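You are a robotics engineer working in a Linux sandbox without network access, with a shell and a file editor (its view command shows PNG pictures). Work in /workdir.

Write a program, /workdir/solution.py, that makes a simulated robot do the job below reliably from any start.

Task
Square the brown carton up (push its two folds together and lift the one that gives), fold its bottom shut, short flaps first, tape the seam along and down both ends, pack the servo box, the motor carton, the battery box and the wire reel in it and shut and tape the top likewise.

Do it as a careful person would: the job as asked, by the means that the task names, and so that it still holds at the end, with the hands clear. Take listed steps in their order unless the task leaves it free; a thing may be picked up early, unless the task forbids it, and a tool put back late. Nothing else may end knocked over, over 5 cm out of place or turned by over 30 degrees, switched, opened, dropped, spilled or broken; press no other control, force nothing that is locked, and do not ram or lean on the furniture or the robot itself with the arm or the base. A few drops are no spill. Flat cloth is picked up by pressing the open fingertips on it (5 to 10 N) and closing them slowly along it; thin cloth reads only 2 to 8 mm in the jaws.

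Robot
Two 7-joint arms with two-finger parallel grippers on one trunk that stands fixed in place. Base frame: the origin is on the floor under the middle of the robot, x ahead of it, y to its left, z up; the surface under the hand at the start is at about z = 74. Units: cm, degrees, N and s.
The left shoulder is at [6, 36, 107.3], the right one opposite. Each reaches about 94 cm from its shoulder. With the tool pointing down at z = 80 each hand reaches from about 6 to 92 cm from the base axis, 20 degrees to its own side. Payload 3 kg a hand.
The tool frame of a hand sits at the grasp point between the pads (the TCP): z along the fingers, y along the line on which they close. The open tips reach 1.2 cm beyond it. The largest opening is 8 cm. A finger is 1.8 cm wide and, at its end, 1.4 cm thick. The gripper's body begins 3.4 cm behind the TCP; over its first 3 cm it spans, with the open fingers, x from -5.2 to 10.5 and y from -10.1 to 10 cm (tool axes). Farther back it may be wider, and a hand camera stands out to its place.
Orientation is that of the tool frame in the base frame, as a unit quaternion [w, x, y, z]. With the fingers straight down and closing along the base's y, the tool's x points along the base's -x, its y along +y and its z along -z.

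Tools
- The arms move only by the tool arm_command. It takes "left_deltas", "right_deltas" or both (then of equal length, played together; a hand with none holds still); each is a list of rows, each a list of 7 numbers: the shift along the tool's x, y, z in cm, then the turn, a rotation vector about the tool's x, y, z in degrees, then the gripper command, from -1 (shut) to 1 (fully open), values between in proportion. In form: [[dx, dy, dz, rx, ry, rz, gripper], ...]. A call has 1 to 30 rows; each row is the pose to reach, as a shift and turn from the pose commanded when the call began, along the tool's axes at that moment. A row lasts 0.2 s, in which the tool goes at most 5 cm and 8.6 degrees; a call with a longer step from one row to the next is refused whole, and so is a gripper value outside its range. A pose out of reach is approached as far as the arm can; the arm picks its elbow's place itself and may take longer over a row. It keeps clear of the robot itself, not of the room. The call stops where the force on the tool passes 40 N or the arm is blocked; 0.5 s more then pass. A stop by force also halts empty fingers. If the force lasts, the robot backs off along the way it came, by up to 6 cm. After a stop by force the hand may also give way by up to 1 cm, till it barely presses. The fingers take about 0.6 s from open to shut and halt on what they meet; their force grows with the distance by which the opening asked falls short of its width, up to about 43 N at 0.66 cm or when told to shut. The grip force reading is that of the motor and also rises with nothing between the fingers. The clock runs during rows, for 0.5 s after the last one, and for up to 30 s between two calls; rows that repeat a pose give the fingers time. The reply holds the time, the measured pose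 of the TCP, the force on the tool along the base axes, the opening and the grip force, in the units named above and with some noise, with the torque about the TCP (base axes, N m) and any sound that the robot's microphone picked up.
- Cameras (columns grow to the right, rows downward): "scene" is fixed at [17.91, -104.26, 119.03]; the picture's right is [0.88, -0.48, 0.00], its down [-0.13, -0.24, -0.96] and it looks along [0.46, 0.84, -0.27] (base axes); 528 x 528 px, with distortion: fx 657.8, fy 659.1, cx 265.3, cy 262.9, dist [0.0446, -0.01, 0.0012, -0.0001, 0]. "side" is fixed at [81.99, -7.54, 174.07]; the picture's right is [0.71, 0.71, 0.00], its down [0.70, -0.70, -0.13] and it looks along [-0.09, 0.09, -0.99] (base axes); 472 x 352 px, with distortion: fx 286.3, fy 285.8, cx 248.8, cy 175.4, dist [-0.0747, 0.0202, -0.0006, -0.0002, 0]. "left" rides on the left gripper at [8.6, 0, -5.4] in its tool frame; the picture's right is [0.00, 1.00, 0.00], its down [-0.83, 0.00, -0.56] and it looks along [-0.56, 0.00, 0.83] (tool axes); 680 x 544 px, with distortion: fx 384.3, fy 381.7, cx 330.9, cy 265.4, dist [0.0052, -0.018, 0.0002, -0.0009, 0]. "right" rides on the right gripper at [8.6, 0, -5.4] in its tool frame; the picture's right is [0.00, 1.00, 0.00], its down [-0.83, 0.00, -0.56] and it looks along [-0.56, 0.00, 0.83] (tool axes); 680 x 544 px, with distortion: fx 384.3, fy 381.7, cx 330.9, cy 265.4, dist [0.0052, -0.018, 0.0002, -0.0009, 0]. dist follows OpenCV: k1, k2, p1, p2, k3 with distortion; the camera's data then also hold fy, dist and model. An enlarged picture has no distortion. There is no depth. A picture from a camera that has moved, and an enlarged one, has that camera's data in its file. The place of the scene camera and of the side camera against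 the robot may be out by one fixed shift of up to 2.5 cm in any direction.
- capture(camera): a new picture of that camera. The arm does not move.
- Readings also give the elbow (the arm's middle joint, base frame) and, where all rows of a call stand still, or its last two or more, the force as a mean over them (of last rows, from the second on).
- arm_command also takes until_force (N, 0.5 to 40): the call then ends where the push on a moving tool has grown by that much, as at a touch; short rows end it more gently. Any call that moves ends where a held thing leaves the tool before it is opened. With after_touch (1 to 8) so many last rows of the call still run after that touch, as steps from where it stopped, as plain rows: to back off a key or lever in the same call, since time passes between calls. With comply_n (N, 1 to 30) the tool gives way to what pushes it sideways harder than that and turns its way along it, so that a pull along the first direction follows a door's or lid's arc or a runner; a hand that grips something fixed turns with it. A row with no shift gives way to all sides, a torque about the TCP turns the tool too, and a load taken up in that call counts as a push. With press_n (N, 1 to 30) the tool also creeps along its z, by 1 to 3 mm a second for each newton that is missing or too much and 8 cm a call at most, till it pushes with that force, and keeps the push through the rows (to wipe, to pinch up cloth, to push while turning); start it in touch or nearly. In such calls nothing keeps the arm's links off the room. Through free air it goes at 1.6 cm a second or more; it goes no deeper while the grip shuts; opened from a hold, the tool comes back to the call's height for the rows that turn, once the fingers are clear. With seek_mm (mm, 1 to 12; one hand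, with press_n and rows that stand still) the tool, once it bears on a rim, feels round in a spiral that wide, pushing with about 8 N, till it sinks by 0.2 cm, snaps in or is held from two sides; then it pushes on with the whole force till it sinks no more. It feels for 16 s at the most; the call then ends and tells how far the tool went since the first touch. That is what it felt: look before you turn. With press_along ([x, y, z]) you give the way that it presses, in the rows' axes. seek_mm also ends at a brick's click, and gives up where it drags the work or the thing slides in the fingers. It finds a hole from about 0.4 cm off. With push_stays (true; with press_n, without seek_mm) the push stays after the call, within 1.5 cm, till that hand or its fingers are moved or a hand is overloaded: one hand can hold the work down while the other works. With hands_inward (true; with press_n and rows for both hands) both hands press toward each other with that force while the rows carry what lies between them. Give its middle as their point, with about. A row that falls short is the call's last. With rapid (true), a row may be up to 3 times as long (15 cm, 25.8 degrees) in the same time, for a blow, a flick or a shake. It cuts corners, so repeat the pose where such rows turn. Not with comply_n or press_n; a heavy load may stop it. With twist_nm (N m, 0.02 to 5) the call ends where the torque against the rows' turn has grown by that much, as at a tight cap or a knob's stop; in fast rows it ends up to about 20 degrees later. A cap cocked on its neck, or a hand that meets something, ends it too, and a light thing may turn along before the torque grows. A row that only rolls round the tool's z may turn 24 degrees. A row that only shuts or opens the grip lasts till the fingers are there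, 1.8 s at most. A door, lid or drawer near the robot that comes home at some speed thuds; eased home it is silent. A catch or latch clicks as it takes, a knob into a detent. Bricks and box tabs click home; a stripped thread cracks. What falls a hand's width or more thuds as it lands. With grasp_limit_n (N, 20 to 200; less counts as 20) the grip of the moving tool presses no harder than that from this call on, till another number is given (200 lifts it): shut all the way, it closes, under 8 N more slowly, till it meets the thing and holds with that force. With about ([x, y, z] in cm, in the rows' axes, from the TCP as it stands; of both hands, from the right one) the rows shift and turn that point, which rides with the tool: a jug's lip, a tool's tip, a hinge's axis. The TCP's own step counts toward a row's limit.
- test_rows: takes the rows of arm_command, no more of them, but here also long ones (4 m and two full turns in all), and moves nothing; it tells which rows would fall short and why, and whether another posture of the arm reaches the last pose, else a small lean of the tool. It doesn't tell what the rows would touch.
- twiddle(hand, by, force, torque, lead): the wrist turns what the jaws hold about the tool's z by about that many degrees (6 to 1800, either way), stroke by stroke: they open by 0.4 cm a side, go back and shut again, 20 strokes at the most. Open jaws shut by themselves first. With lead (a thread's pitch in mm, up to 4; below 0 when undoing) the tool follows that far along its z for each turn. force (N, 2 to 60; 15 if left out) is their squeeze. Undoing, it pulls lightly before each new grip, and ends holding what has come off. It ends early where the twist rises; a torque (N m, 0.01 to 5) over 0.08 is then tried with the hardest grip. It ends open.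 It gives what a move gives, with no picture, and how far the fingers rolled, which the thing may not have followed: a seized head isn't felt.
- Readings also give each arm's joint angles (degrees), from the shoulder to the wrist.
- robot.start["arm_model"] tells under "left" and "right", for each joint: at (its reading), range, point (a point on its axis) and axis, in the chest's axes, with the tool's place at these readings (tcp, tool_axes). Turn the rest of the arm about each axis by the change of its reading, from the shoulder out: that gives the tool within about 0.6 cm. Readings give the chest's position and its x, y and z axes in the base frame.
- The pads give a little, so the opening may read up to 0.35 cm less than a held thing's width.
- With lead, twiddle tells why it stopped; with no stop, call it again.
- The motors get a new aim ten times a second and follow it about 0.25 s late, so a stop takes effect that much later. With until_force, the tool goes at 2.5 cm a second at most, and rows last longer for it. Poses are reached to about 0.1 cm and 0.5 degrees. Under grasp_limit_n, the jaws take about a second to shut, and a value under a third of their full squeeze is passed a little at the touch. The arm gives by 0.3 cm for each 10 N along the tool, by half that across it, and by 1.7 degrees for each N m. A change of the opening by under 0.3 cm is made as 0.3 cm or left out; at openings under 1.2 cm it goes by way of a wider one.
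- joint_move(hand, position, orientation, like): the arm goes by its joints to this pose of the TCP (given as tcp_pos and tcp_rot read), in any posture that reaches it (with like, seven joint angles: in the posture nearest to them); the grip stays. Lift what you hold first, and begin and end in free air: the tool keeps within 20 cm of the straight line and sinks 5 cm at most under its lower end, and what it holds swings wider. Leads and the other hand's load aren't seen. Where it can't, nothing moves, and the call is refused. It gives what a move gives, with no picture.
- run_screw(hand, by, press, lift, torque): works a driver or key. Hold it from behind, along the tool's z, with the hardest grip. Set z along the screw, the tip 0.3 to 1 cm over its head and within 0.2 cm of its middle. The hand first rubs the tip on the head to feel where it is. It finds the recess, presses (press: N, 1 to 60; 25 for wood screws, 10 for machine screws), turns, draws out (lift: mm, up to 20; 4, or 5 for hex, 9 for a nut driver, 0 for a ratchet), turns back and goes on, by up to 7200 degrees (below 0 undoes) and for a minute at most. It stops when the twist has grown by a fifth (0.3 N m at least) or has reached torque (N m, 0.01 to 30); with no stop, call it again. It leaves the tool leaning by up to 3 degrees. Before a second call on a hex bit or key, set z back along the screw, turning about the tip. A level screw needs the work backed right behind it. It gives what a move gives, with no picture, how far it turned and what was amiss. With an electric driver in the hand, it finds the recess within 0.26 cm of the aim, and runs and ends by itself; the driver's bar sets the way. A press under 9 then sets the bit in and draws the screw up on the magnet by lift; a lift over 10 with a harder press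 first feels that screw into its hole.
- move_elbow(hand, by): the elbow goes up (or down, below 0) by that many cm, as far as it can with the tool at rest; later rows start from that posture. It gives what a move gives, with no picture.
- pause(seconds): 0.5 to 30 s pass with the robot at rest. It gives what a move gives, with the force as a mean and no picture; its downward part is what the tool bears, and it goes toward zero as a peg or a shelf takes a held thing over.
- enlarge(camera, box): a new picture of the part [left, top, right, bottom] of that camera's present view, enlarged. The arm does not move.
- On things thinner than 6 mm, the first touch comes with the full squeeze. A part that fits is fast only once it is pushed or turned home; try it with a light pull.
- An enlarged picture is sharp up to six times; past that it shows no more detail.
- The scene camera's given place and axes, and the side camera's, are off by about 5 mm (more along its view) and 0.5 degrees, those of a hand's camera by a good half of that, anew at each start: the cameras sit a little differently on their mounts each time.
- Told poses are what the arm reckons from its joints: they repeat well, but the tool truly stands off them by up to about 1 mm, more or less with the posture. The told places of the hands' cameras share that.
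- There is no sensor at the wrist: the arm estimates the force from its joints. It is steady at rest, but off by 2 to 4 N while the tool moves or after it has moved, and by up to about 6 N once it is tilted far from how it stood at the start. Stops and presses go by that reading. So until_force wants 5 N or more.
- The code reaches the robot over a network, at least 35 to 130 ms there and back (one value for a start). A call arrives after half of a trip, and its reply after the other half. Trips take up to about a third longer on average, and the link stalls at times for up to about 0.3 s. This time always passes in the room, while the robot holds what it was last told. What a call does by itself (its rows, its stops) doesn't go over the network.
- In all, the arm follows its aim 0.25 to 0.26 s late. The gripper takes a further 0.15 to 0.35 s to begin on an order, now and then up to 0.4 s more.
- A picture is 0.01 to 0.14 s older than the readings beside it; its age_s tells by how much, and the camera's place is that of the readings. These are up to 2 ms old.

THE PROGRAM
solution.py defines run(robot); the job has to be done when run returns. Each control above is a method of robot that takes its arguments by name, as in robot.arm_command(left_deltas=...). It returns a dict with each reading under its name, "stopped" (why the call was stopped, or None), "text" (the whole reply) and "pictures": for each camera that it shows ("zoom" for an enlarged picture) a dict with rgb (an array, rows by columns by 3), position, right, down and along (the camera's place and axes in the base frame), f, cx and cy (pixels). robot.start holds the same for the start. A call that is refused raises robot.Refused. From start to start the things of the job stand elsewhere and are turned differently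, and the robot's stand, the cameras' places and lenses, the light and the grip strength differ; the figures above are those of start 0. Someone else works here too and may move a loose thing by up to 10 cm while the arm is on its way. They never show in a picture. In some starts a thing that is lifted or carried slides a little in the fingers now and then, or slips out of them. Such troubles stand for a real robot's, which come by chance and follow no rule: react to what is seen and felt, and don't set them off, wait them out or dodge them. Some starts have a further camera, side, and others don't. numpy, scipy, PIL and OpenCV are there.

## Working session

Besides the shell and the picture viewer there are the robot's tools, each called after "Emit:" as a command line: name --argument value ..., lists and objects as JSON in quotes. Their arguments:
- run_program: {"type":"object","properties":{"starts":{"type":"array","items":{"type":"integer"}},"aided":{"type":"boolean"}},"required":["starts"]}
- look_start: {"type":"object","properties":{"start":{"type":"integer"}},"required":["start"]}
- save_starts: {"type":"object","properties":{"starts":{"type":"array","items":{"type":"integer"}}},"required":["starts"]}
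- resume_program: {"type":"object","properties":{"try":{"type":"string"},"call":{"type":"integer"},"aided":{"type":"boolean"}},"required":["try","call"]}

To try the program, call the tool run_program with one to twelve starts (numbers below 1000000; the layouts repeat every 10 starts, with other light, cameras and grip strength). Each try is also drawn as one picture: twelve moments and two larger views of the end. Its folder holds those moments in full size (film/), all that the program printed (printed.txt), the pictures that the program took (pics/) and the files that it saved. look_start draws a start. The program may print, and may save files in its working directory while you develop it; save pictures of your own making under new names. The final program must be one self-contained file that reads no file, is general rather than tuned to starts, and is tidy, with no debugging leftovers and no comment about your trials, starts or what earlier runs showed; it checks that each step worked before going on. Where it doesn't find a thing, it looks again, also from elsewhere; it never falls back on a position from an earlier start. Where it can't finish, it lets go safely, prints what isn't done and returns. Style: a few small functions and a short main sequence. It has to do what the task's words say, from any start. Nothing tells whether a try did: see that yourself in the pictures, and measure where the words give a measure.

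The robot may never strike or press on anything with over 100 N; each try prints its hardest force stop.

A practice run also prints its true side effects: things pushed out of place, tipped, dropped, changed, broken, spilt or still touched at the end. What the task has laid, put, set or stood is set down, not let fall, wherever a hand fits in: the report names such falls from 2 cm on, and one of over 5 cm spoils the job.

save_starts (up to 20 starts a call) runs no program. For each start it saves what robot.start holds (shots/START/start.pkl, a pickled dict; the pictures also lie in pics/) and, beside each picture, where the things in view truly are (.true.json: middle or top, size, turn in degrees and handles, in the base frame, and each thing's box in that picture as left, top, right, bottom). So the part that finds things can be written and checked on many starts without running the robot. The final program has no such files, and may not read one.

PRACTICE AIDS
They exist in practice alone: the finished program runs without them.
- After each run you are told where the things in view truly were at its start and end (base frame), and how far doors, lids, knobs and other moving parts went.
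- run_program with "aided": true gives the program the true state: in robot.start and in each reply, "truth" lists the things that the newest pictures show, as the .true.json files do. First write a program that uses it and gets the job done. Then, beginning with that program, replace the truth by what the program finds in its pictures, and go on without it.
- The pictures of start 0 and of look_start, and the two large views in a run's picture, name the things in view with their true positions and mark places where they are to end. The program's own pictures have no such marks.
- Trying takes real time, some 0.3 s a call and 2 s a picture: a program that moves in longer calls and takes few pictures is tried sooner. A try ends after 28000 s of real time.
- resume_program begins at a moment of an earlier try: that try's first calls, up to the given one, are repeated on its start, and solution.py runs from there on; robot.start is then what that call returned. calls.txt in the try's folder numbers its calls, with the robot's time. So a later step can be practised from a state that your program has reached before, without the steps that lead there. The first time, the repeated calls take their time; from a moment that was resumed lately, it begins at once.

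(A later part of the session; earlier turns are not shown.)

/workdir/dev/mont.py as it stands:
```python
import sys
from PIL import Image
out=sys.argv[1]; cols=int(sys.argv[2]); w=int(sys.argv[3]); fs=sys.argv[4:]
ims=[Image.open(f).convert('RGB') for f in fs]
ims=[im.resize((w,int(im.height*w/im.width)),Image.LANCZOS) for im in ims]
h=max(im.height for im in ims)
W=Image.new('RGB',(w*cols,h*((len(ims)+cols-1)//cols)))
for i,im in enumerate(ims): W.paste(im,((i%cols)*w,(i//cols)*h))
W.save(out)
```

Emit:
resume_program --try "022_start7" --call 113 --aided true

```text
start 7: the program ran to its end; ended at 200 s after 14 calls; force stops 2, the hardest at 50 N; side effects: sp gun is still touched; picture: runs/023_start7/film.png
truly, at the start (base frame, cm): brown carton middle [71.0, 0.5, 74.2], turned -90.0 degrees; servo box middle [66.9, 36.7, 76.1], turned 76.0 degrees; brown carton inside top [66.5, 0.5, 81.8], turned -90.0 degrees; motor carton middle [69.9, 45.0, 75.9], turned 158.0 degrees; battery box middle [77.1, 33.4, 76.0], turned 67.0 degrees; wire reel middle [80.1, 41.9, 76.0], turned 72.0 degrees; brown carton back bottom flap middle [62.1, -14.5, 75.1], turned to 0.0 degrees (shut 90.0, open 0.0); brown carton front bottom flap middle [62.1, 0.5, 74.2], turned to 0.0 degrees (shut 90.0, open 0.0); brown carton left bottom flap middle [62.5, 4.0, 74.8], turned to 0.0 degrees (shut 90.0, open 0.0); brown carton right bottom flap middle [62.5, -18.0, 74.4], turned to -0.0 degrees (shut 90.0, open 0.0); brown carton back wall middle [71.0, -14.5, 75.1], turned to 178.0 degrees (shut 90.0, open 0.0); brown carton left wall middle [71.0, 4.0, 74.8], turned to 2.0 degrees (shut 90.0, open 0.0); brown carton right wall middle [71.0, -18.1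, 74.4], turned to 2.0 degrees (shut 90.0, open 0.0); spares tray middle [73.5, 39.2, 74.6], turned 72.0 degrees; brown carton back top flap middle [79.9, -14.5, 75.1], turned to 0.0 degrees (shut 90.0, open 0.0); brown carton front top flap middle [79.9, 0.5, 74.2], turned to 0.0 degrees (shut 90.0, open 0.0)
truly, at the end (base frame, cm): brown carton middle [54.9, -4.9, 86.6], turned -105.0 degrees; servo box middle [66.9, 36.7, 76.1], turned 76.0 degrees; brown carton inside top [62.3, -6.9, 91.1], turned -105.0 degrees; motor carton middle [69.9, 45.0, 75.9], turned 158.0 degrees; battery box middle [77.1, 33.4, 76.0], turned 67.0 degrees; wire reel middle [80.1, 41.9, 76.0], turned 72.0 degrees; red tape gun middle [56.9, -25.6, 112.1], turned 130.0 degrees; brown carton left wall middle [65.2, 3.9, 86.6], turned to 89.8 degrees (shut 90.0, open 0.0); brown carton left bottom flap middle [64.2, 0.2, 91.3], turned to 90.1 degrees (shut 90.0, open 0.0); brown carton left top flap middle [65.2, 3.9, 78.2], turned to -0.0 degrees (shut 90.0, open 0.0); brown carton front bottom flap middle [58.6, -5.9, 91.7], turned to 90.3 degrees (shut 90.0, open 0.0); brown carton front top flap middle [54.8, -4.9, 77.8], turned to -0.6 degrees (shut 90.0, open 0.0); brown carton back bottom flap middle [66.0, -7.9, 91.7], turned to 90.3 degrees (shut 90.0, open 0.0); brown carton right bottom flap middle [60.4, -14.0, 91.3], turned to 90.6 degrees (shut 90.0, open 0.0); brown carton back wall middle [69.7, -8.9, 86.6], turned to 90.2 degrees (shut 90.0, open 0.0); brown carton right wall middle [59.5, -17.7, 86.6], turned to 89.8 degrees (shut 90.0, open 0.0)
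truly, parts that move: brown carton back bottom flap turns from 90 (shut) to 0 (open) degrees: 0 at the start, 0 to 90.3 on the way, 90.3 at the end; brown carton front bottom flap turns from 90 (shut) to 0 (open) degrees: 0 at the start, 0 to 90.3 on the way, 90.3 at the end; brown carton left bottom flap turns from 90 (shut) to 0 (open) degrees: 0 at the start, 0 to 90.2 on the way, 90.1 at the end; brown carton right bottom flap turns from 90 (shut) to 0 (open) degrees: -0 at the start, -0 to 90.7 on the way, 90.6 at the end; brown carton back wall turns from 90 (shut) to 0 (open) degrees: 178 at the start, 90.2 to 178 on the way, 90.2 at the end; brown carton left wall turns from 90 (shut) to 0 (open) degrees: 2 at the start, 2 to 89.8 on the way, 89.8 at the end; brown carton right wall turns from 90 (shut) to 0 (open) degrees: 2 at the start, 2 to 89.8 on the way, 89.8 at the end; brown carton back top flap turns from 90 (shut) to 0 (open) degrees: 0 at the start, 0 to 2 on the way, 1.1 at the end
      gun lean -56 roller [-0.06 20.15 23.16]
#114  R[57.4 -24 115.7] F[2 -1 -1] g2.2
#115  L[68.6 16.6 95.2] F[0 1 1] g6.0
#117  L[55.9 15.7 93] F[0 0 0] g6.0
#119  L[66.8 10 96.4] F[-2 1 -1] g1.5
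#121  L[65.5 4.8 92.5] F[-1 1 3] g1.5
#123  L[66 4.8 92.2] F[-2 1 -2] g1.5 off 3.9,1 stopped in row 5 (left hand): the force on the tool passed its limit at 50 N (the readings are from after the stop); the commanded pose is now the measured one
    bbf=90 btf=1 bw=90 fbf=90 ftf=-1 lbf=90 ltf=0 lw=90 rbf=91 rtf=0 rw=90 body [54.9, -4.9, 86.6] yaw -105.0 tilt 90 [29.38, 29.8, 129.19] [12.01, -54.59, 133.4]
#126  L[55.9 15.8 93.1] F[0 -1 1] g1.5
```

```bash
cd /workdir/runs/023_start7 && python3 ../../dev/mont.py ../../tmp/m.png 3 560 v?.png
```

```text
(no output)
```

View /workdir/tmp/m.png

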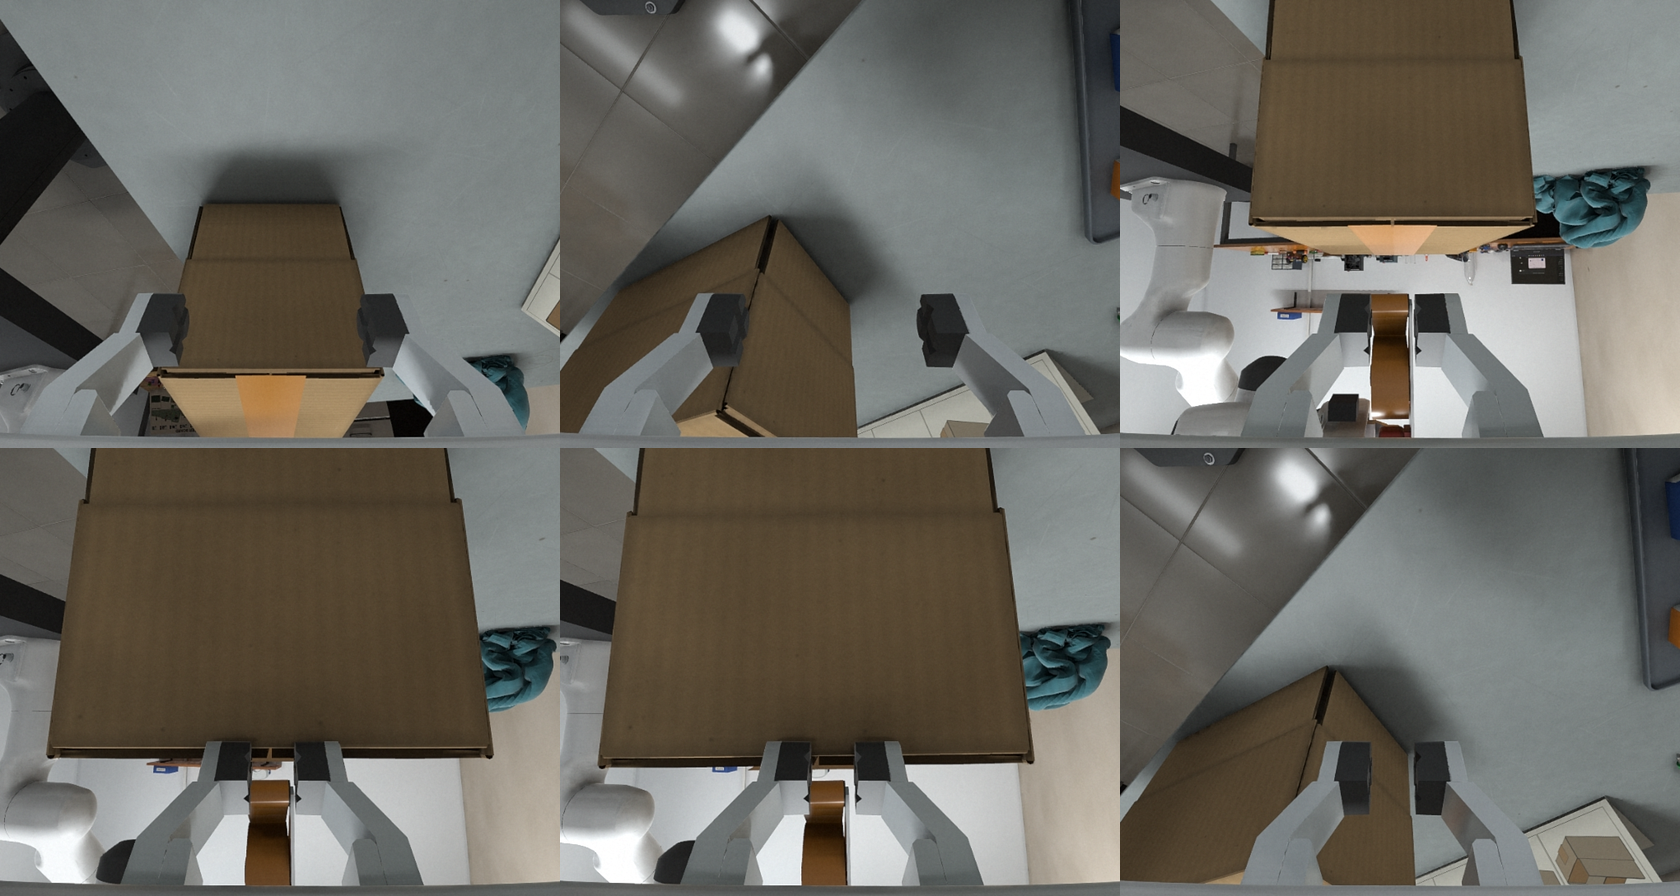

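```bash
cd /workdir; cat dev/lib.py; cat dev/mk.sh; ls dev runs
```

```text
import numpy as np, cv2, os, sys, pickle
from scipy.spatial.transform import Rotation as Rot
from PIL import Image
np.set_printoptions(precision=2, suppress=True, linewidth=200, formatter={'float': lambda v: f'{round(v, 2)+0:g}'})
X, Y, Z = np.eye(3)
DOWN = np.diag([-1., 1, -1])
HANDS = ('left', 'right')
def vec(*v): return np.array(v, float)
def unit(v):
    v = np.asarray(v, float); return v/np.linalg.norm(v)
def rot(axis, deg): return Rot.from_rotvec(unit(axis)*np.radians(deg)).as_matrix()
def rotvec(R): return Rot.from_matrix(R).as_rotvec(degrees=True)
def axes(z, x):
    z = unit(z); x = unit(x - z*(z@x)); return np.column_stack([x, np.cross(z, x), z])
def pose(p=(0, 0, 0), R=np.eye(3)):
    T = np.eye(4); T[:3, :3] = R; T[:3, 3] = p; return T
def at(T, p): return np.asarray(p, float)@T[:3, :3].T + T[:3, 3]
inv = np.linalg.inv
def shifted(T, d): return pose(d)@T
def blend(A, B, t):
    w = rotvec(A[:3, :3].T@B[:3, :3])
    return pose(A[:3, 3]*(1-t)+B[:3, 3]*t, A[:3, :3]@Rot.from_rotvec(w*t, degrees=True).as_matrix())
def apart(A, B): return np.linalg.norm(A[:3, 3]-B[:3, 3]), np.linalg.norm(rotvec(A[:3, :3].T@B[:3, :3]))
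def project(pic, P):
    d = np.atleast_2d(P)-pic['position']
    x = d@pic['right']/(d@pic['along']); y = d@pic['down']/(d@pic['along'])
    k1, k2, p1, p2, k3 = pic.get('dist', np.zeros(5)); r2 = x*x+y*y
    f = 1+k1*r2+k2*r2**2+k3*r2**3
    xd = x*f+2*p1*x*y+p2*(r2+2*x*x); yd = y*f+p1*(r2+2*y*y)+2*p2*x*y
    return np.column_stack([pic['cx']+pic['f']*xd, pic['cy']+pic.get('fy', pic['f'])*yd])
def rays(pic, uv):
    K = np.array([[pic['f'], 0, pic['cx']], [0, pic.get('fy', pic['f']), pic['cy']], [0, 0, 1]], float)
    n = cv2.undistortPoints(np.asarray(uv, float).reshape(-1, 1, 2), K, np.asarray(pic.get('dist', np.zeros(5)), float)).reshape(-1, 2)
    return n[:, :1]*pic['right']+n[:, 1:]*pic['down']+pic['along']
def onz(pic, uv, z):
    d = rays(pic, uv); return pic['position']+d*((z-pic['position'][2])/d[:, 2])[:, None]
KNOWN = None
class Bot:
    def __init__(s, robot):
        s.r = robot; s.last = robot.start; s.calls = 0; s.truth = {}; s.quiet = False
        s.aim = {h: s.tcp(h) for h in HANDS}
        s.gap = {h: s.last[h+'_finger_gap'] if s.last[h+'_gripper_force'] < 5 else 0 for h in HANDS}
        s.note(robot.start)
    def note(s, r):
        for t in r.get('truth') or []: s.truth[t['name']] = t
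    def call(s, name, **kw):
        r = getattr(s.r, name)(**kw); s.last = {**s.last, **r}; s.calls += 1; s.note(r); return r
    def tcp(s, h):
        q = s.last[h+'_tcp_rot']
        return pose(s.last[h+'_tcp_pos'], Rot.from_quat([q[1], q[2], q[3], q[0]]).as_matrix())
    def force(s, h): return np.array(s.last[h+'_force'], float)
    def move(s, left=None, right=None, gap=None, step=4.0, turn=7.5, tag='', **kw):
        ways = {h: [w] if isinstance(w, np.ndarray) else list(w) for h, w in zip(HANDS, (left, right)) if w is not None}
        n = max(map(len, ways.values()))
        ways = {h: [s.aim[h]]+w+w[-1:]*(n-len(w)) for h, w in ways.items()}
        if gap is not None:
            for h in ways: s.gap[h] = gap[h] if isinstance(gap, dict) else gap
        rows = []
        for i in range(n):
            k = int(max(1, *(np.ceil(np.max(np.divide(apart(w[i], w[i+1]), (step, turn)))-1e-6) for w in ways.values())))
            rows += [{h: blend(w[i], w[i+1], (j+1)/k) for h, w in ways.items()} for j in range(k)]
        for i in range(0, len(rows), 30):
            part = rows[i:i+30]; args = {}
            for h in ways:
                rel = [inv(s.aim[h])@r[h] for r in part]
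                args[h+'_deltas'] = [[*map(float, T[:3, 3]), *map(float, rotvec(T[:3, :3])), s.gap[h]/4-1] for T in rel]
            r = s.call('arm_command', **args, **kw)
            extra = [l[:260] for l in r['text'].split('\n') if not l.startswith(('left_', 'right_', 'time_s', 'chest', 'left joints allow', 'right joints allow', 'stops so far'))]
            reset = 'now the measured' in r['text'] or 'out of reach' in r['text']
            ok = not r['stopped'] and not reset
            msg = ''
            for h in ways:
                d, a = apart(part[-1][h], s.tcp(h))
                lost = d > 1+0.08*np.linalg.norm(s.force(h))
                if lost and ok: print('LOST?', r['text'])
                s.aim[h] = s.tcp(h) if not ok or lost or 'press_n' in kw or 'comply_n' in kw else part[-1][h]
                msg += f" {h[0].upper()}{s.tcp(h)[:3, 3].round(1)} F{s.force(h).round(0)} g{r[h+'_finger_gap']:.1f}" + (f" off {d:.1f},{a:.0f}" if d > .3 or a > 1.5 else '')
            if not s.quiet or not ok: print(f"#{s.calls} {tag}{msg}", *extra)
            if not ok: return False
        return True
    def go(s, h, T, **kw): return s.move(**{h: T}, **kw)
    def grip(s, h, gap, **kw): return s.go(h, s.aim[h], gap=gap, **kw)
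    def snap(s, cam, name=None, box=None):
        r = s.call('capture', camera=cam) if box is None else s.call('enlarge', camera=cam, box=[int(v) for v in box])
        pic = r['pictures'][cam if box is None else 'zoom']
        if name:
            Image.fromarray(pic['rgb']).save(name+'.png'); pickle.dump(pic, open(name+'.pkl', 'wb'))
        return pic
    def angles(s):
        return ' '.join(f"{''.join(w[0] for w in n.split()[2:])}={t['now']+0:.0f}" for n, t in sorted(s.truth.items()) if 'now' in t) + f" body {s.truth['brown carton']['centre']} yaw {s.truth['brown carton']['yaw']} tilt {s.truth['brown carton']['tilt']}"
def zoom_at(b, pic, cam, P, half, name):
    u, v = project(pic, P)[0]; h, w = pic['rgb'].shape[:2]
    u = np.clip(u, half, w-half); v = np.clip(v, half, h-half)
    return b.snap(cam, name, [u-half, v-half, u+half, v+half])
#!/bin/bash
cd /workdir
R=None; [ -n "$2" ] && R="('$2', $3)"
{ cat ${LIB:-dev/lib.py} $1; echo "RESUME = $R"; cat dev/harness.py; } > solution.py
python3 -m py_compile solution.py
dev:
e.py
e1.py
emu.py
f1.py
fake.py
g1.py
g2.py
g3.py
harness.py
k2.py
kin.py
lib.py
lib0.py
mk.sh
mont.py

runs:
002_start0
003_start0
004_start4
005_start4
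006_start7
007_start7
008_start7
009_start7
010_start7
011_start7
012_start7
013_start7
014_start7
015_start7
016_start7
017_start7
018_start7
019_start7
020_start7
021_start7
022_start7
023_start7
```

```bash
cd /workdir; cat dev/e.py; cat dev/harness.py 2>/dev/null
```

```text
def down(yaw): return rot(Z, yaw)@DOWN
RL, RR = down(90), down(-90)
E = (0.9, 0, 1.2)
def tipat(C, p, R, tip=(0, 0, 1.2)): return C@pose(vec(*p)-R@vec(*tip), R)
def state(b, n=None): b.snap('scene', n); print('   ', b.angles(), b.last['left_elbow'], b.last['right_elbow'])
def sweep(b, ps, **kw): return b.move([p[0] for p in ps], [p[1] for p in ps], **kw)
def find_flat(b):
    t = b.truth['brown carton']
    return pose([*t['centre'][:2], 74], rot(Z, t['yaw']+90))
def find_lying(b):
    t = b.truth['brown carton back wall']['centre']
    return pose(t, rot(Z, b.truth['brown carton']['yaw']+90)@rot(Y, -90))@pose((-7.67, 0, 0))
def find_standing(b):
    t = b.truth['brown carton inside']
    return pose([*t['top'][:2], 74], rot(Z, (t['yaw']+180) % 180-90))
def square(b, top=132):
    C = find_flat(b)
    Rl, Rr = rot(X, -12)@RL, rot(X, 20)@RR
    t = lambda p, R: tipat(C, p, R, E)
    b.move(t((0, 3, 10), RL), t((0, -20, 10), RR), gap=4)
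    b.move(t((0, 3, 2), RL), t((0, -20, 2), RR), gap=4)
    b.move(t((0, 3, .6), RL), t((0, -20, .8), RR), step=.4)
    b.move(t((-7, 6, .6), RL), t((-7, -17, .8), RR), step=.8)
    b.move(t((-7, 6, 4), RL), t((-7, -17, 4), RR)); state(b); C = find_flat(b)
    b.move(t((0, 12, 3), Rl), t((0, -27, 2), Rr), gap=4)
    b.move(t((0, 12, .45), Rl), t((0, -27, .8), Rr), step=2)
    def hands(th, d, rho=None, lift=None):
        rho = np.interp(th, [30, 90, 145], [0, 30, 42]) if rho is None else rho; al = th-rho
        H2 = vec(0, -11, .35+(np.interp(th, [8, 30], [.05, .8]) if lift is None else lift))
        H1 = H2+22*rot(X, rho)@Y; H3 = H2-15*rot(X, -al)@Y; dia = unit(H1-H3)
        return (t(H1-d*dia, rot(X, -max(np.interp(al, [10, 45, 60, 103], [12, 25, 38, 75]), 12))@RL),
                t(H3+d*dia, rot(X, np.interp(th, [10, 60], [20, 35]))@RR))
    sq = lambda a: np.interp(a, [10, 30, 90], [.9, .55, .35])
    sweep(b, [hands(2, .9)], step=.3)
    for a0, a1 in [(2, 40), (40, top)]:
        sweep(b, [hands(a, sq(a)) for a in np.linspace(a0, a1, 11)[1:]], step=1); state(b)
    b.call('pause', seconds=15)
    sweep(b, [hands(a, sq(a)) for a in np.linspace(top, 105, 6)[1:]]+[hands(105, .3, rho=r, lift=.2) for r in np.linspace(33, 15, 6)], step=1); state(b)
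    sweep(b, [hands(a, .3, rho=r, lift=.2) for a, r in zip(np.linspace(105, 88, 6), np.linspace(15, 3, 6))], step=.6); state(b)
    b.move(shifted(b.aim['left'], (0, 2.5, 1)), shifted(b.aim['right'], (0, -2, 1.5)), step=.6); state(b)
    b.move(pose(b.aim['left'][:3, 3]*(1, 1, 0)+(0, 2, 100), RL), pose((55, -30, 105), down(-45)))
    state(b)
def turn_up(b, K, zc):
    """lying tube -> standing at K"""
    B0 = find_lying(b)
    grip = pose((7.67, 0, 10.4), down(90))
    G0 = B0@grip
    b.move(left=pose((55, 25, 108), down(PSI)), right=[pose((55, -20, 105), down(45)), pose((48, -8, 100), rot(Y, -40)@down(90)), shifted(G0, (-6, 0, 0))], gap=4)
    b.go('right', G0, step=2); b.grip('right', 0); state(b)
    B1 = K@pose((0, 0, zc))
    way = [shifted(blend(B0, B1, u), (0, 0, 7*np.sin(np.pi*min(u*.85+.1, 1))))@grip for u in np.linspace(0, 1, 9)]
    b.move(right=[shifted(G0, (0, 0, 2))]+way+[shifted(B1@grip, (0, 0, 2))], step=2, turn=6)
    b.move(right=B1@grip, step=.5)
    b.grip('right', 4); b.move(right=shifted(b.aim['right'], (0, 0, 7))); state(b, 'stood')
PSI = -15
def flap_point(o, half, zh, a, r, off):
    a = np.radians(a)
    return o*(half-r*np.sin(a)+off*np.cos(a))+Z*(zh+r*np.cos(a)+off*np.sin(a))
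def shorts(b, K, zc):
    def hands(a, r, g=8, up=0):
        out = []
        for sg, yaw in ((1, 0), (-1, 180)):
            R = rot(X, -sg*np.interp(a, [30, 70], [0, 8]))@down(yaw)
            ty = -sg*np.sign(R[1, 1])
            out.append(tipat(K, flap_point(sg*Y, 11.18, zc+4.65, a, r, .95)+up*Z, R, (0, ty*(g/2+.7), .5)))
        return out
    sweep(b, [hands(-15, 5.5, up=7), hands(-15, 5.5)], gap=8)
    sweep(b, [hands(a, np.interp(a, [40, 110, 148], [5.5, 4.2, 3.6])) for a in np.linspace(-15, 148, 17)], step=1.2); state(b, 'short')
    b.call('pause', seconds=5)
    sweep(b, [hands(a, 3.6) for a in np.linspace(148, 70, 5)[1:]]+[hands(70, 3.6, up=11)], step=2); state(b)
def longs(b, K, zc):
    def hands(a, r, up=0, out=0):
        return [tipat(K, flap_point(sg*X, 7.67, zc+5.1, a, r, 1.2)+up*Z+out*sg*X, rot(Y, sg*np.interp(a, [0, 70], lean))@down(yaw), (0, 0, .3)) for sg, yaw, lean in ((-1, 0, (15, 38)), (1, 180, (3, 18)))]
    up = hands(-12, 6, up=5)
    sweep(b, [[shifted(up[0], K[:3, :3]@(0, 13, 0)), shifted(up[1], K[:3, :3]@(0, -13, 0))], up, hands(-12, 6)], gap=5)
    sweep(b, [hands(a, np.interp(a, [30, 80], [6, 4.6])) for a in np.linspace(-12, 93, 13)[1:]], step=1.2); state(b, 'long')
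    b.call('pause', seconds=8)
    sweep(b, [hands(a, 4.6) for a in np.linspace(90, 30, 4)[1:]]+[hands(20, 4.6, up=8, out=3)], step=2); state(b)
    b.move(*[shifted(b.aim[h], K[:3, :3]@(0, sg*20, 2)) for h, sg in zip(HANDS, (1, -1))])
ROLLER = vec(14.15, -5.05, 0)
HOLD = pose((-3.6, -1.85, 0), DOWN)
def gun_at(K, s, z, lean):
    R = rot(X, -lean)@np.column_stack([-Z, -Y, -X])
    return tipat(K, (0, s, z), R, ROLLER)@HOLD
def find_gun(b):
    pic = b.snap('right', 'gun')
    im = cv2.GaussianBlur(pic['rgb'], (0, 0), 1).astype(float)+5
    red = ((im[..., 0] > 2*im[..., 1]) & (im[..., 2] > .7*im[..., 1])).astype(np.uint8)
    n, lab, st, _ = cv2.connectedComponentsWithStats(cv2.morphologyEx(red, cv2.MORPH_CLOSE, np.ones((3, 3))))
    hub = handle = None
    for i in np.argsort(-st[1:, 4])[:2]+1:
        c = max(cv2.findContours((lab == i).astype(np.uint8), cv2.RETR_EXTERNAL, cv2.CHAIN_APPROX_NONE)[0], key=len)[:, 0]
        mid, size, _ = cv2.minAreaRect(onz(pic, c, 79.3)[:, :2].astype(np.float32))
        if max(size) < 1.5*min(size): hub = vec(*mid)
        else: handle = vec(*cv2.minAreaRect(onz(pic, c, 77.8)[:, :2].astype(np.float32))[0])
    d = hub-handle; R = rot(Z, np.degrees(np.arctan2(d[1], d[0])-np.arctan2(2.7, 12.5)))
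    return pose(vec(*hub, 76.9)-R@(3.7, .85, 0), R)
def take_gun(b, K, top):
    b.move(right=[pose((62, -32, 112), down(80)), pose((62, -36, 118), down(0))], gap=6)
    G = find_gun(b); print(G)
    b.move(right=[shifted(G@HOLD, (0, 0, 6))]); b.move(right=G@HOLD, step=2); b.grip('right', 0)
    b.move(right=shifted(G@HOLD, (-2, 0, 12)), step=2)
    S = gun_at(K, -16, top+3, 0)
    b.move(right=[pose((58, -36, 100), rot(Z, PSI)@rot((1, 0, -1), -a)@DOWN) for a in (0, 45)]+[pose((58, -33, 108), rot(Z, PSI)@rot((1, 0, -1), -110)@DOWN), S])
    return G
def look(b, K, s, z, name):
    state(b); print('      M', K[:3, :3].T@b.last['right_moment'], 'F', K[:3, :3].T@b.force('right'), b.last['right_joint angles'])
    p = b.snap('scene'); zoom_at(b, p, 'scene', at(K, (0, s, z)), 70, name)
    for n, t in b.truth.items():
        if 'tape' in n and 'handles' in t:
            c, h = at(inv(K), t['centre']), at(inv(K), t['handles'][0]); d = h-c
            g = np.degrees(np.arctan2(d[1], d[2]))-10.9
            print('      gun lean %.0f roller' % g, c+rot(X, -g)@(0, 5.05, -14.15))
        elif 'tape' in n: print(t)
def tape(b, K, zc):
    top = zc+5.28
    take_gun(b, K, top); look(b, K, -16, top+2, 't0')
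    press = lambda s, dz, lean=20: tipat(K, (0, s, top+dz), rot(X, -lean)@down(-90), E)
    b.move(left=[press(5, 9), press(5, 4)], gap=6); b.move(left=press(5, -.5), step=1)
    e = 11.35+1.2
    b.move(right=[gun_at(K, -e-2, top-5, -20)], step=2)
    K = shifted(K, (.4, .55, 0))
    b.move(right=[gun_at(K, -e+.9, top-5, -20)], step=.5); look(b, K, -e, top-5, 't1')
    b.move(right=[gun_at(K, -e+.9, top-1.5, -20)], step=.5); look(b, K, -e, top-3, 't2')
    b.move(right=[gun_at(K, -e+.6, top, -20), gun_at(K, -e+1, top+1.1, -20), gun_at(K, -e+2.5, top+1.1, -20), gun_at(K, -7, top+.7, -20)], step=.5); look(b, K, -e, top, 't3')
    b.move(left=[press(5, 6), pose((55, 30, 115), down(-90))]); state(b)
    b.move(right=gun_at(K, 2, top+.7, 10), step=1); look(b, K, 0, top, 't4')
    b.move(right=gun_at(K, 10.5, top+.7, 40), step=1); look(b, K, 8, top, 't5')
    b.move(right=[gun_at(K, 11.8, top+.6, 50), gun_at(K, 12.3, top-.5, 60), gun_at(K, 12.1, top-1.5, 60)], step=.5); look(b, K, 11, top, 't6')
    b.move(right=[gun_at(K, 12., top-5, 60)], step=.5); look(b, K, 11, top, 't7')
    b.move(left=[pose((62, 45, 112), rot(Z, PSI)@rot(X, -25)@down(-90))]); b.snap('left', 't7L')
    b.move(right=[gun_at(K, 14, top-5, 60)], step=.5); look(b, K, 11, top, 'u0')
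    b.move(right=[gun_at(K, 16, top+2, 40)], step=1); look(b, K, 11, top, 'u1')
    b.move(right=[gun_at(K, 18, top+2, 0)], step=1); look(b, K, 11, top, 'u2')
    b.move(right=[gun_at(K, 18, top+2, -30)], step=1); look(b, K, 11, top, 'u3')
    b.move(right=[gun_at(K, 18, top+2, -55)], step=1); look(b, K, 11, top, 'u4')
    b.move(right=[gun_at(K, 20, top+5, -55)], step=1); look(b, K, 11, top, 'u5')
    b.move(right=[gun_at(K, 15, top+10, -30), gun_at(K, -16, top+6, 0)])
    K = shifted(K, (-.1, -1.25, 0))
    b.move(left=[tipat(K, (0, 24, top+2), rot(X, -10)@down(-90))]); b.snap('left', 'v0')
    b.move(left=[tipat(K, (-12, 20, top), down(-30))]); b.snap('left', 'v1')
    wipe = lambda s, z: tipat(K, (0, s, z), rot(X, -45)@down(-90), E)
    b.move(left=[wipe(17, top+3)], gap=1.5); b.snap('left', 'v2')
    b.move(left=[wipe(11.6, top+1), wipe(11.6, top-1)], step=1); b.snap('left', 'v3')
    b.move(left=[wipe(11.2, top-5)], step=1); b.snap('left', 'v4'); state(b)
    b.move(left=[wipe(16, top-5), tipat(K, (-12, 20, top), down(-30))], step=2); b.snap('left', 'v5')
def run(robot):
    b = Bot(robot)
    square(b)
    K = pose((62, -6, 74), rot(Z, PSI))
    turn_up(b, K, 12.6)
    shorts(b, K, 12.6)
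    longs(b, K, 12.6)
    tape(b, K, 12.6)

class Recorder:
    def __init__(s, robot, old):
        s._r = robot; s._old = old; s._log = [old[0] if old else ('start', {}, robot.start)]
        s.start = s._log[0][2]; s.Refused = robot.Refused; s._out = sys.stdout
        if len(old) > 1: sys.stdout = open('replayed.txt', 'w')
    def __getattr__(s, name):
        def f(**kw):
            i = len(s._log)
            if i < len(s._old):
                n, k, r = s._old[i]
                assert n == name, ('replay differs', i, n, name)
                if name == 'arm_command':
                    for key in ('left_deltas', 'right_deltas'):
                        if (key in k) != (key in kw) or key in k and np.abs(np.array(k[key][-1])-kw[key][-1]).max() > .3: print('replay rows differ at', i, file=s._out)
                if i == len(s._old)-1: sys.stdout = s._out
            else:
                try: r = getattr(s._r, name)(**kw)
                except s.Refused as e: r = ('refused', str(e))
            s._log.append((name, kw, r))
            if isinstance(r, tuple): raise s.Refused(r[1])
            return r
        return f
_run = run
def run(robot):
    old = pickle.load(open(f'../{RESUME[0]}/log.pkl', 'rb'))[:RESUME[1]+1] if RESUME else []
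    rec = Recorder(robot, old)
    try: _run(rec)
    finally:
        sys.stdout = rec._out
        pickle.dump(rec._log, open('log.pkl', 'wb'))
```

```bash
cd /workdir; cat dev/kin.py dev/emu.py dev/fake.py dev/f1.py; python3 -c "
import pickle; s=pickle.load(open('shots/7/start.pkl','rb')); print(s['text']); print(s['arm_model']['right'])"
```

```text
import numpy as np, pickle
from scipy.spatial.transform import Rotation as Rot
M = pickle.load(open('/workdir/shots/0/start.pkl', 'rb'))['arm_model']
CH = np.array([0, 0, 107.3])
def fk(h, q):
    m = M[h]; R = np.eye(3); p = np.zeros(3); pts = []; ax = []
    for a, c, d in zip(np.array(m['axis']), np.array(m['point']), np.radians(np.array(q)-m['at'])):
        a = a/np.linalg.norm(a); pts.append(R@c+p+CH); ax.append(R@a)
        K = np.array([[0, -a[2], a[1]], [a[2], 0, -a[0]], [-a[1], a[0], 0]])
        r = np.eye(3)+np.sin(d)*K+(1-np.cos(d))*K@K
        p = R@(c-r@c)+p; R = R@r
    T = np.eye(4); T[:3, :3] = R@Rot.from_matrix(np.array(m['tool_axes']).T).as_matrix(); T[:3, 3] = R@m['tcp']+p+CH
    return T, np.array(pts), np.array(ax)
def jac(T, pts, ax): return np.vstack([np.cross(ax, T[:3, 3]-pts).T/100, ax.T])
def err(T, G): return np.r_[(G[:3, 3]-T[:3, 3])/100, Rot.from_matrix(G[:3, :3]@T[:3, :3].T).as_rotvec()]
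LIM = np.array(M['right']['range'], float)
def ik(h, G, q, n=60, null=None):
    q = np.array(q, float)
    for i in range(n):
        T, pts, ax = fk(h, q); J = jac(T, pts, ax); e = err(T, G)
        if np.abs(e).max() < 1e-4 and (null is None or i > n-10): break
        s = np.abs(e).max(); e = e*min(1, .08/max(s, 1e-9))
        dq = J.T@np.linalg.solve(J@J.T+1e-4*np.eye(6), e)
        if null is not None and i < n-10:
            N = np.linalg.svd(J)[2][-1]; dq = dq+N*np.clip(N@np.radians(null(q)), -.05, .05)
        q = np.clip(q+np.degrees(dq), LIM[:, 0], LIM[:, 1])
    T, pts, ax = fk(h, q); e = err(T, G)
    return q, np.linalg.norm(e[:3])*100+np.degrees(np.linalg.norm(e[3:]))/5, pts
def family(h, G, tries=60, seed=0):
    rs = np.random.RandomState(seed); out = []
    for _ in range(tries):
        q0 = np.array([0, 30, 0, 90, 0, 70, -45])+rs.randn(7)*[40, 25, 50, 20, 60, 30, 90]
        q, e, pts = ik(h, G, np.clip(q0, LIM[:, 0], LIM[:, 1]), 120)
        if e < .2: out.append((q, pts))
    return out
def margin(q): return min((q-LIM[:, 0]).min(), (LIM[:, 1]-q).min())
import sys; sys.path.insert(0,'/workdir/dev')
from lib import *
import kin
from kin import fk, jac, err, LIM
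def follow(h, q, G, W=None, gain=0., q0=None):
    q = np.array(q, float)
    for i in range(30):
        T, pts, ax = fk(h, q); J = jac(T, pts, ax); e = err(T, G)
        if np.abs(e).max() < 2e-4 and i: break
        e = e*min(1, .05/max(np.abs(e).max(), 1e-9))
        Wi = np.eye(7) if W is None else np.diag(W)
        dq = Wi@J.T@np.linalg.solve(J@Wi@J.T+1e-4*np.eye(6), e)
        if i == 0 and gain:
            N = np.linalg.svd(J)[2][-1]; dq += N*(N@np.radians(q0-q))*gain
        q = np.clip(q+np.degrees(dq), LIM[:, 0], LIM[:, 1])
    return q
def segments(log):
    last = log[0][2]
    for i, (n, k, r) in enumerate(log[1:], 1):
        if isinstance(r, dict) and 'left_tcp_pos' in r:
            if n == 'arm_command':
                for h in HANDS:
                    if h+'_deltas' in k: yield i, h, last[h+'_joint angles'], k[h+'_deltas'], r[h+'_joint angles']
            last = r

def path(h, q, way, step=3, turn=6):
    out=[]; T=fk(h,q)[0]
    for G in way:
        k=int(max(1,np.ceil(np.max(np.divide(apart(T,G),(step,turn))))))
        for j in range(k): q=follow(h,q,blend(T,G,(j+1)/k))
        T=G; F,pts,_=fk(h,q); out.append((q,pts[3],apart(F,G)[0]+apart(F,G)[1]/5))
    return out
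def show(h,q,way):
    for (q,e,d),G in zip(path(h,q,way),way): print('   ',G[:3,3].round(),q.round(),'elbow',e.round(),'MISS %.1f'%d if d>.3 else '')
    return q
def fam(h,G,n=40):
    f=kin.family(h,G,n); f.sort(key=lambda f:-kin.margin(f[0])); seen=[]
    for q,pts in f:
        if q[1]>-20 and all(np.abs(q-s).max()>35 for s in seen) and len(seen)<4: seen.append(q); print('    ',q.round(),pts[3].round(), round(kin.margin(q)))
exec(open('/workdir/dev/emu.py').read())
class Fake:
    class Refused(Exception): pass
    def __init__(s, start):
        s.start = pickle.load(open(f'/workdir/shots/{start}/start.pkl', 'rb'))
        s.q = {h: np.array(s.start[h+'_joint angles'], float) for h in HANDS}; s.gap = {h: 8. for h in HANDS}; s.t = 0
        s.cmd = {h: fk(h, s.q[h])[0] for h in HANDS}
    def read(s, text=''):
        r = dict(stopped=None, text=text, time_s=s.t, pictures={})
        for h in HANDS:
            T, pts, _ = fk(h, s.q[h]); q = Rot.from_matrix(T[:3, :3]).as_quat()
            r.update({h+'_tcp_pos': T[:3, 3], h+'_tcp_rot': q[[3, 0, 1, 2]], h+'_force': np.zeros(3), h+'_moment': np.zeros(3), h+'_finger_gap': s.gap[h], h+'_gripper_force': 0, h+'_elbow': pts[3].round(), h+'_joint angles': s.q[h].round()})
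        return r
    def arm_command(s, **kw):
        text = ''
        for h in HANDS:
            if h+'_deltas' in kw:
                worst = (999, None); ey = 0; miss = 0; j6 = 99
                for r in kw[h+'_deltas']:
                    G = s.cmd[h]@pose(r[:3], Rot.from_rotvec(r[3:6], degrees=True).as_matrix())
                    s.q[h] = follow(h, s.q[h], G); s.gap[h] = (r[6]+1)*4
                    T, pts, _ = fk(h, s.q[h]); m = kin.margin(s.q[h]); ey = max(ey, abs(pts[3][1])); miss = max(miss, apart(T, G)[0]+apart(T, G)[1]/5); j6 = min(j6, s.q[h][5])
                    if m < worst[0]: worst = (m, s.q[h].round())
                s.cmd[h] = G
                text += f"{h[0]}q{s.q[h].round()} e{pts[3].round()}"+(f' LIMIT{worst[1]}' if worst[0] < 6 else '')+(f' MISS{miss:.1f}' if miss > .3 else '')+(f' ELBOW{ey:.0f}' if ey > 46 else '')+(f' J6={j6:.0f}' if j6 < 8 else '')+(' STRAIGHT' if s.q[h][3] < 45 else '')+'\n'
                n = len(kw[h+'_deltas'])
        s.t += .2*n+.5
        return s.read(text)
    def joint_move(s, hand, position, orientation, like=None):
        G = pose(position, Rot.from_quat(np.array(orientation)[[1, 2, 3, 0]]).as_matrix())
        s.q[hand], e, _ = kin.ik(hand, G, s.q[hand] if like is None else like, 200); s.cmd[hand] = G; s.t += 3
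        return s.read(f'{hand[0]}q{s.q[hand].round()} err {e:.1f}')
    def pause(s, seconds): s.t += seconds; return s.read()
    def capture(s, camera): return dict(pictures={camera: None})
    def enlarge(s, camera, box): return dict(pictures={'zoom': None})
exec(open('dev/fake.py').read()); exec(open('dev/e.py').read())
def state(*a): pass
def look(*a): pass
flat=iter([pose((71,.5,74)),pose((64,3.4,74))])
find_flat=lambda b: next(flat)
find_lying=lambda b: pose((64,2.8,81.85),rot(Y,-90))
find_gun=lambda b: pose((71.8,-39,76.9))
run(Fake(7))
time_s: 0.0
left_tcp_pos: [50.93, 33.11, 106.37]
left_tcp_rot: [0.0, 0.001, 1.0, 0.0]
left_force: [0.0, 0.0, 0.0]
left_moment: [0.0, 0.0, 0.0]
left_finger_gap: 8.0
left_gripper_force: 0.1
left_joint angles: [-0.5, -16.2, 4.0, 137.5, 1.3, 58.7, 2.6]
left_elbow: [5.1, 35.4, 139.91]
right_tcp_pos: [47.92, -7.37, 98.24]
right_tcp_rot: [0.0, 0.0, 1.0, 0.0]
right_force: [0.0, 0.0, 0.0]
right_moment: [0.0, 0.0, 0.0]
right_finger_gap: 8.0
right_gripper_force: 0.0
right_joint angles: [29.8, -0.1, 4.6, 132.8, 0.0, 47.3, 34.3]
right_elbow: [12.71, -31.4, 138.88]
chest position: [-0.0, -0.02, 107.3]
chest axes: [[1.0, -0.0004, 0.0], [0.0004, 1.0, 0.0], [0.0, 0.0, 1.0]]
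{'at': [29.77, -0.13, 4.56, 132.82, 0.0, 47.34, 34.27], 'range': [[-164.0, 164.0], [-99.0, 99.0], [-164.0, 164.0], [6.0, 174.0], [-164.0, 164.0], [-33.0, 179.0], [-209.0, 119.0]], 'point': [[6.0, -36.0, 0.0], [6.0, -36.0, 0.0], [5.94, -36.04, 31.6], [12.75, -31.38, 31.62], [40.68, -12.31, 11.65], [40.68, -12.31, 11.65], [47.94, -7.36, 0.94]], 'axis': [[0.0, 0.0, 1.0], [-0.4965, 0.8681, 0.0], [-0.002, -0.0011, 1.0], [-0.5639, 0.8258, -0.0002], [0.6071, 0.4144, -0.6781], [-0.5639, 0.8258, -0.0001], [-0.0004, -0.0004, -1.0]], 'slides': [False, False, False, False, False, False, False], 'tcp': [47.94, -7.36, -9.06], 'tool_axes': [[-1.0, -0.001, 0.0004], [-0.001, 1.0, -0.0004], [-0.0004, -0.0004, -1.0]]}
```

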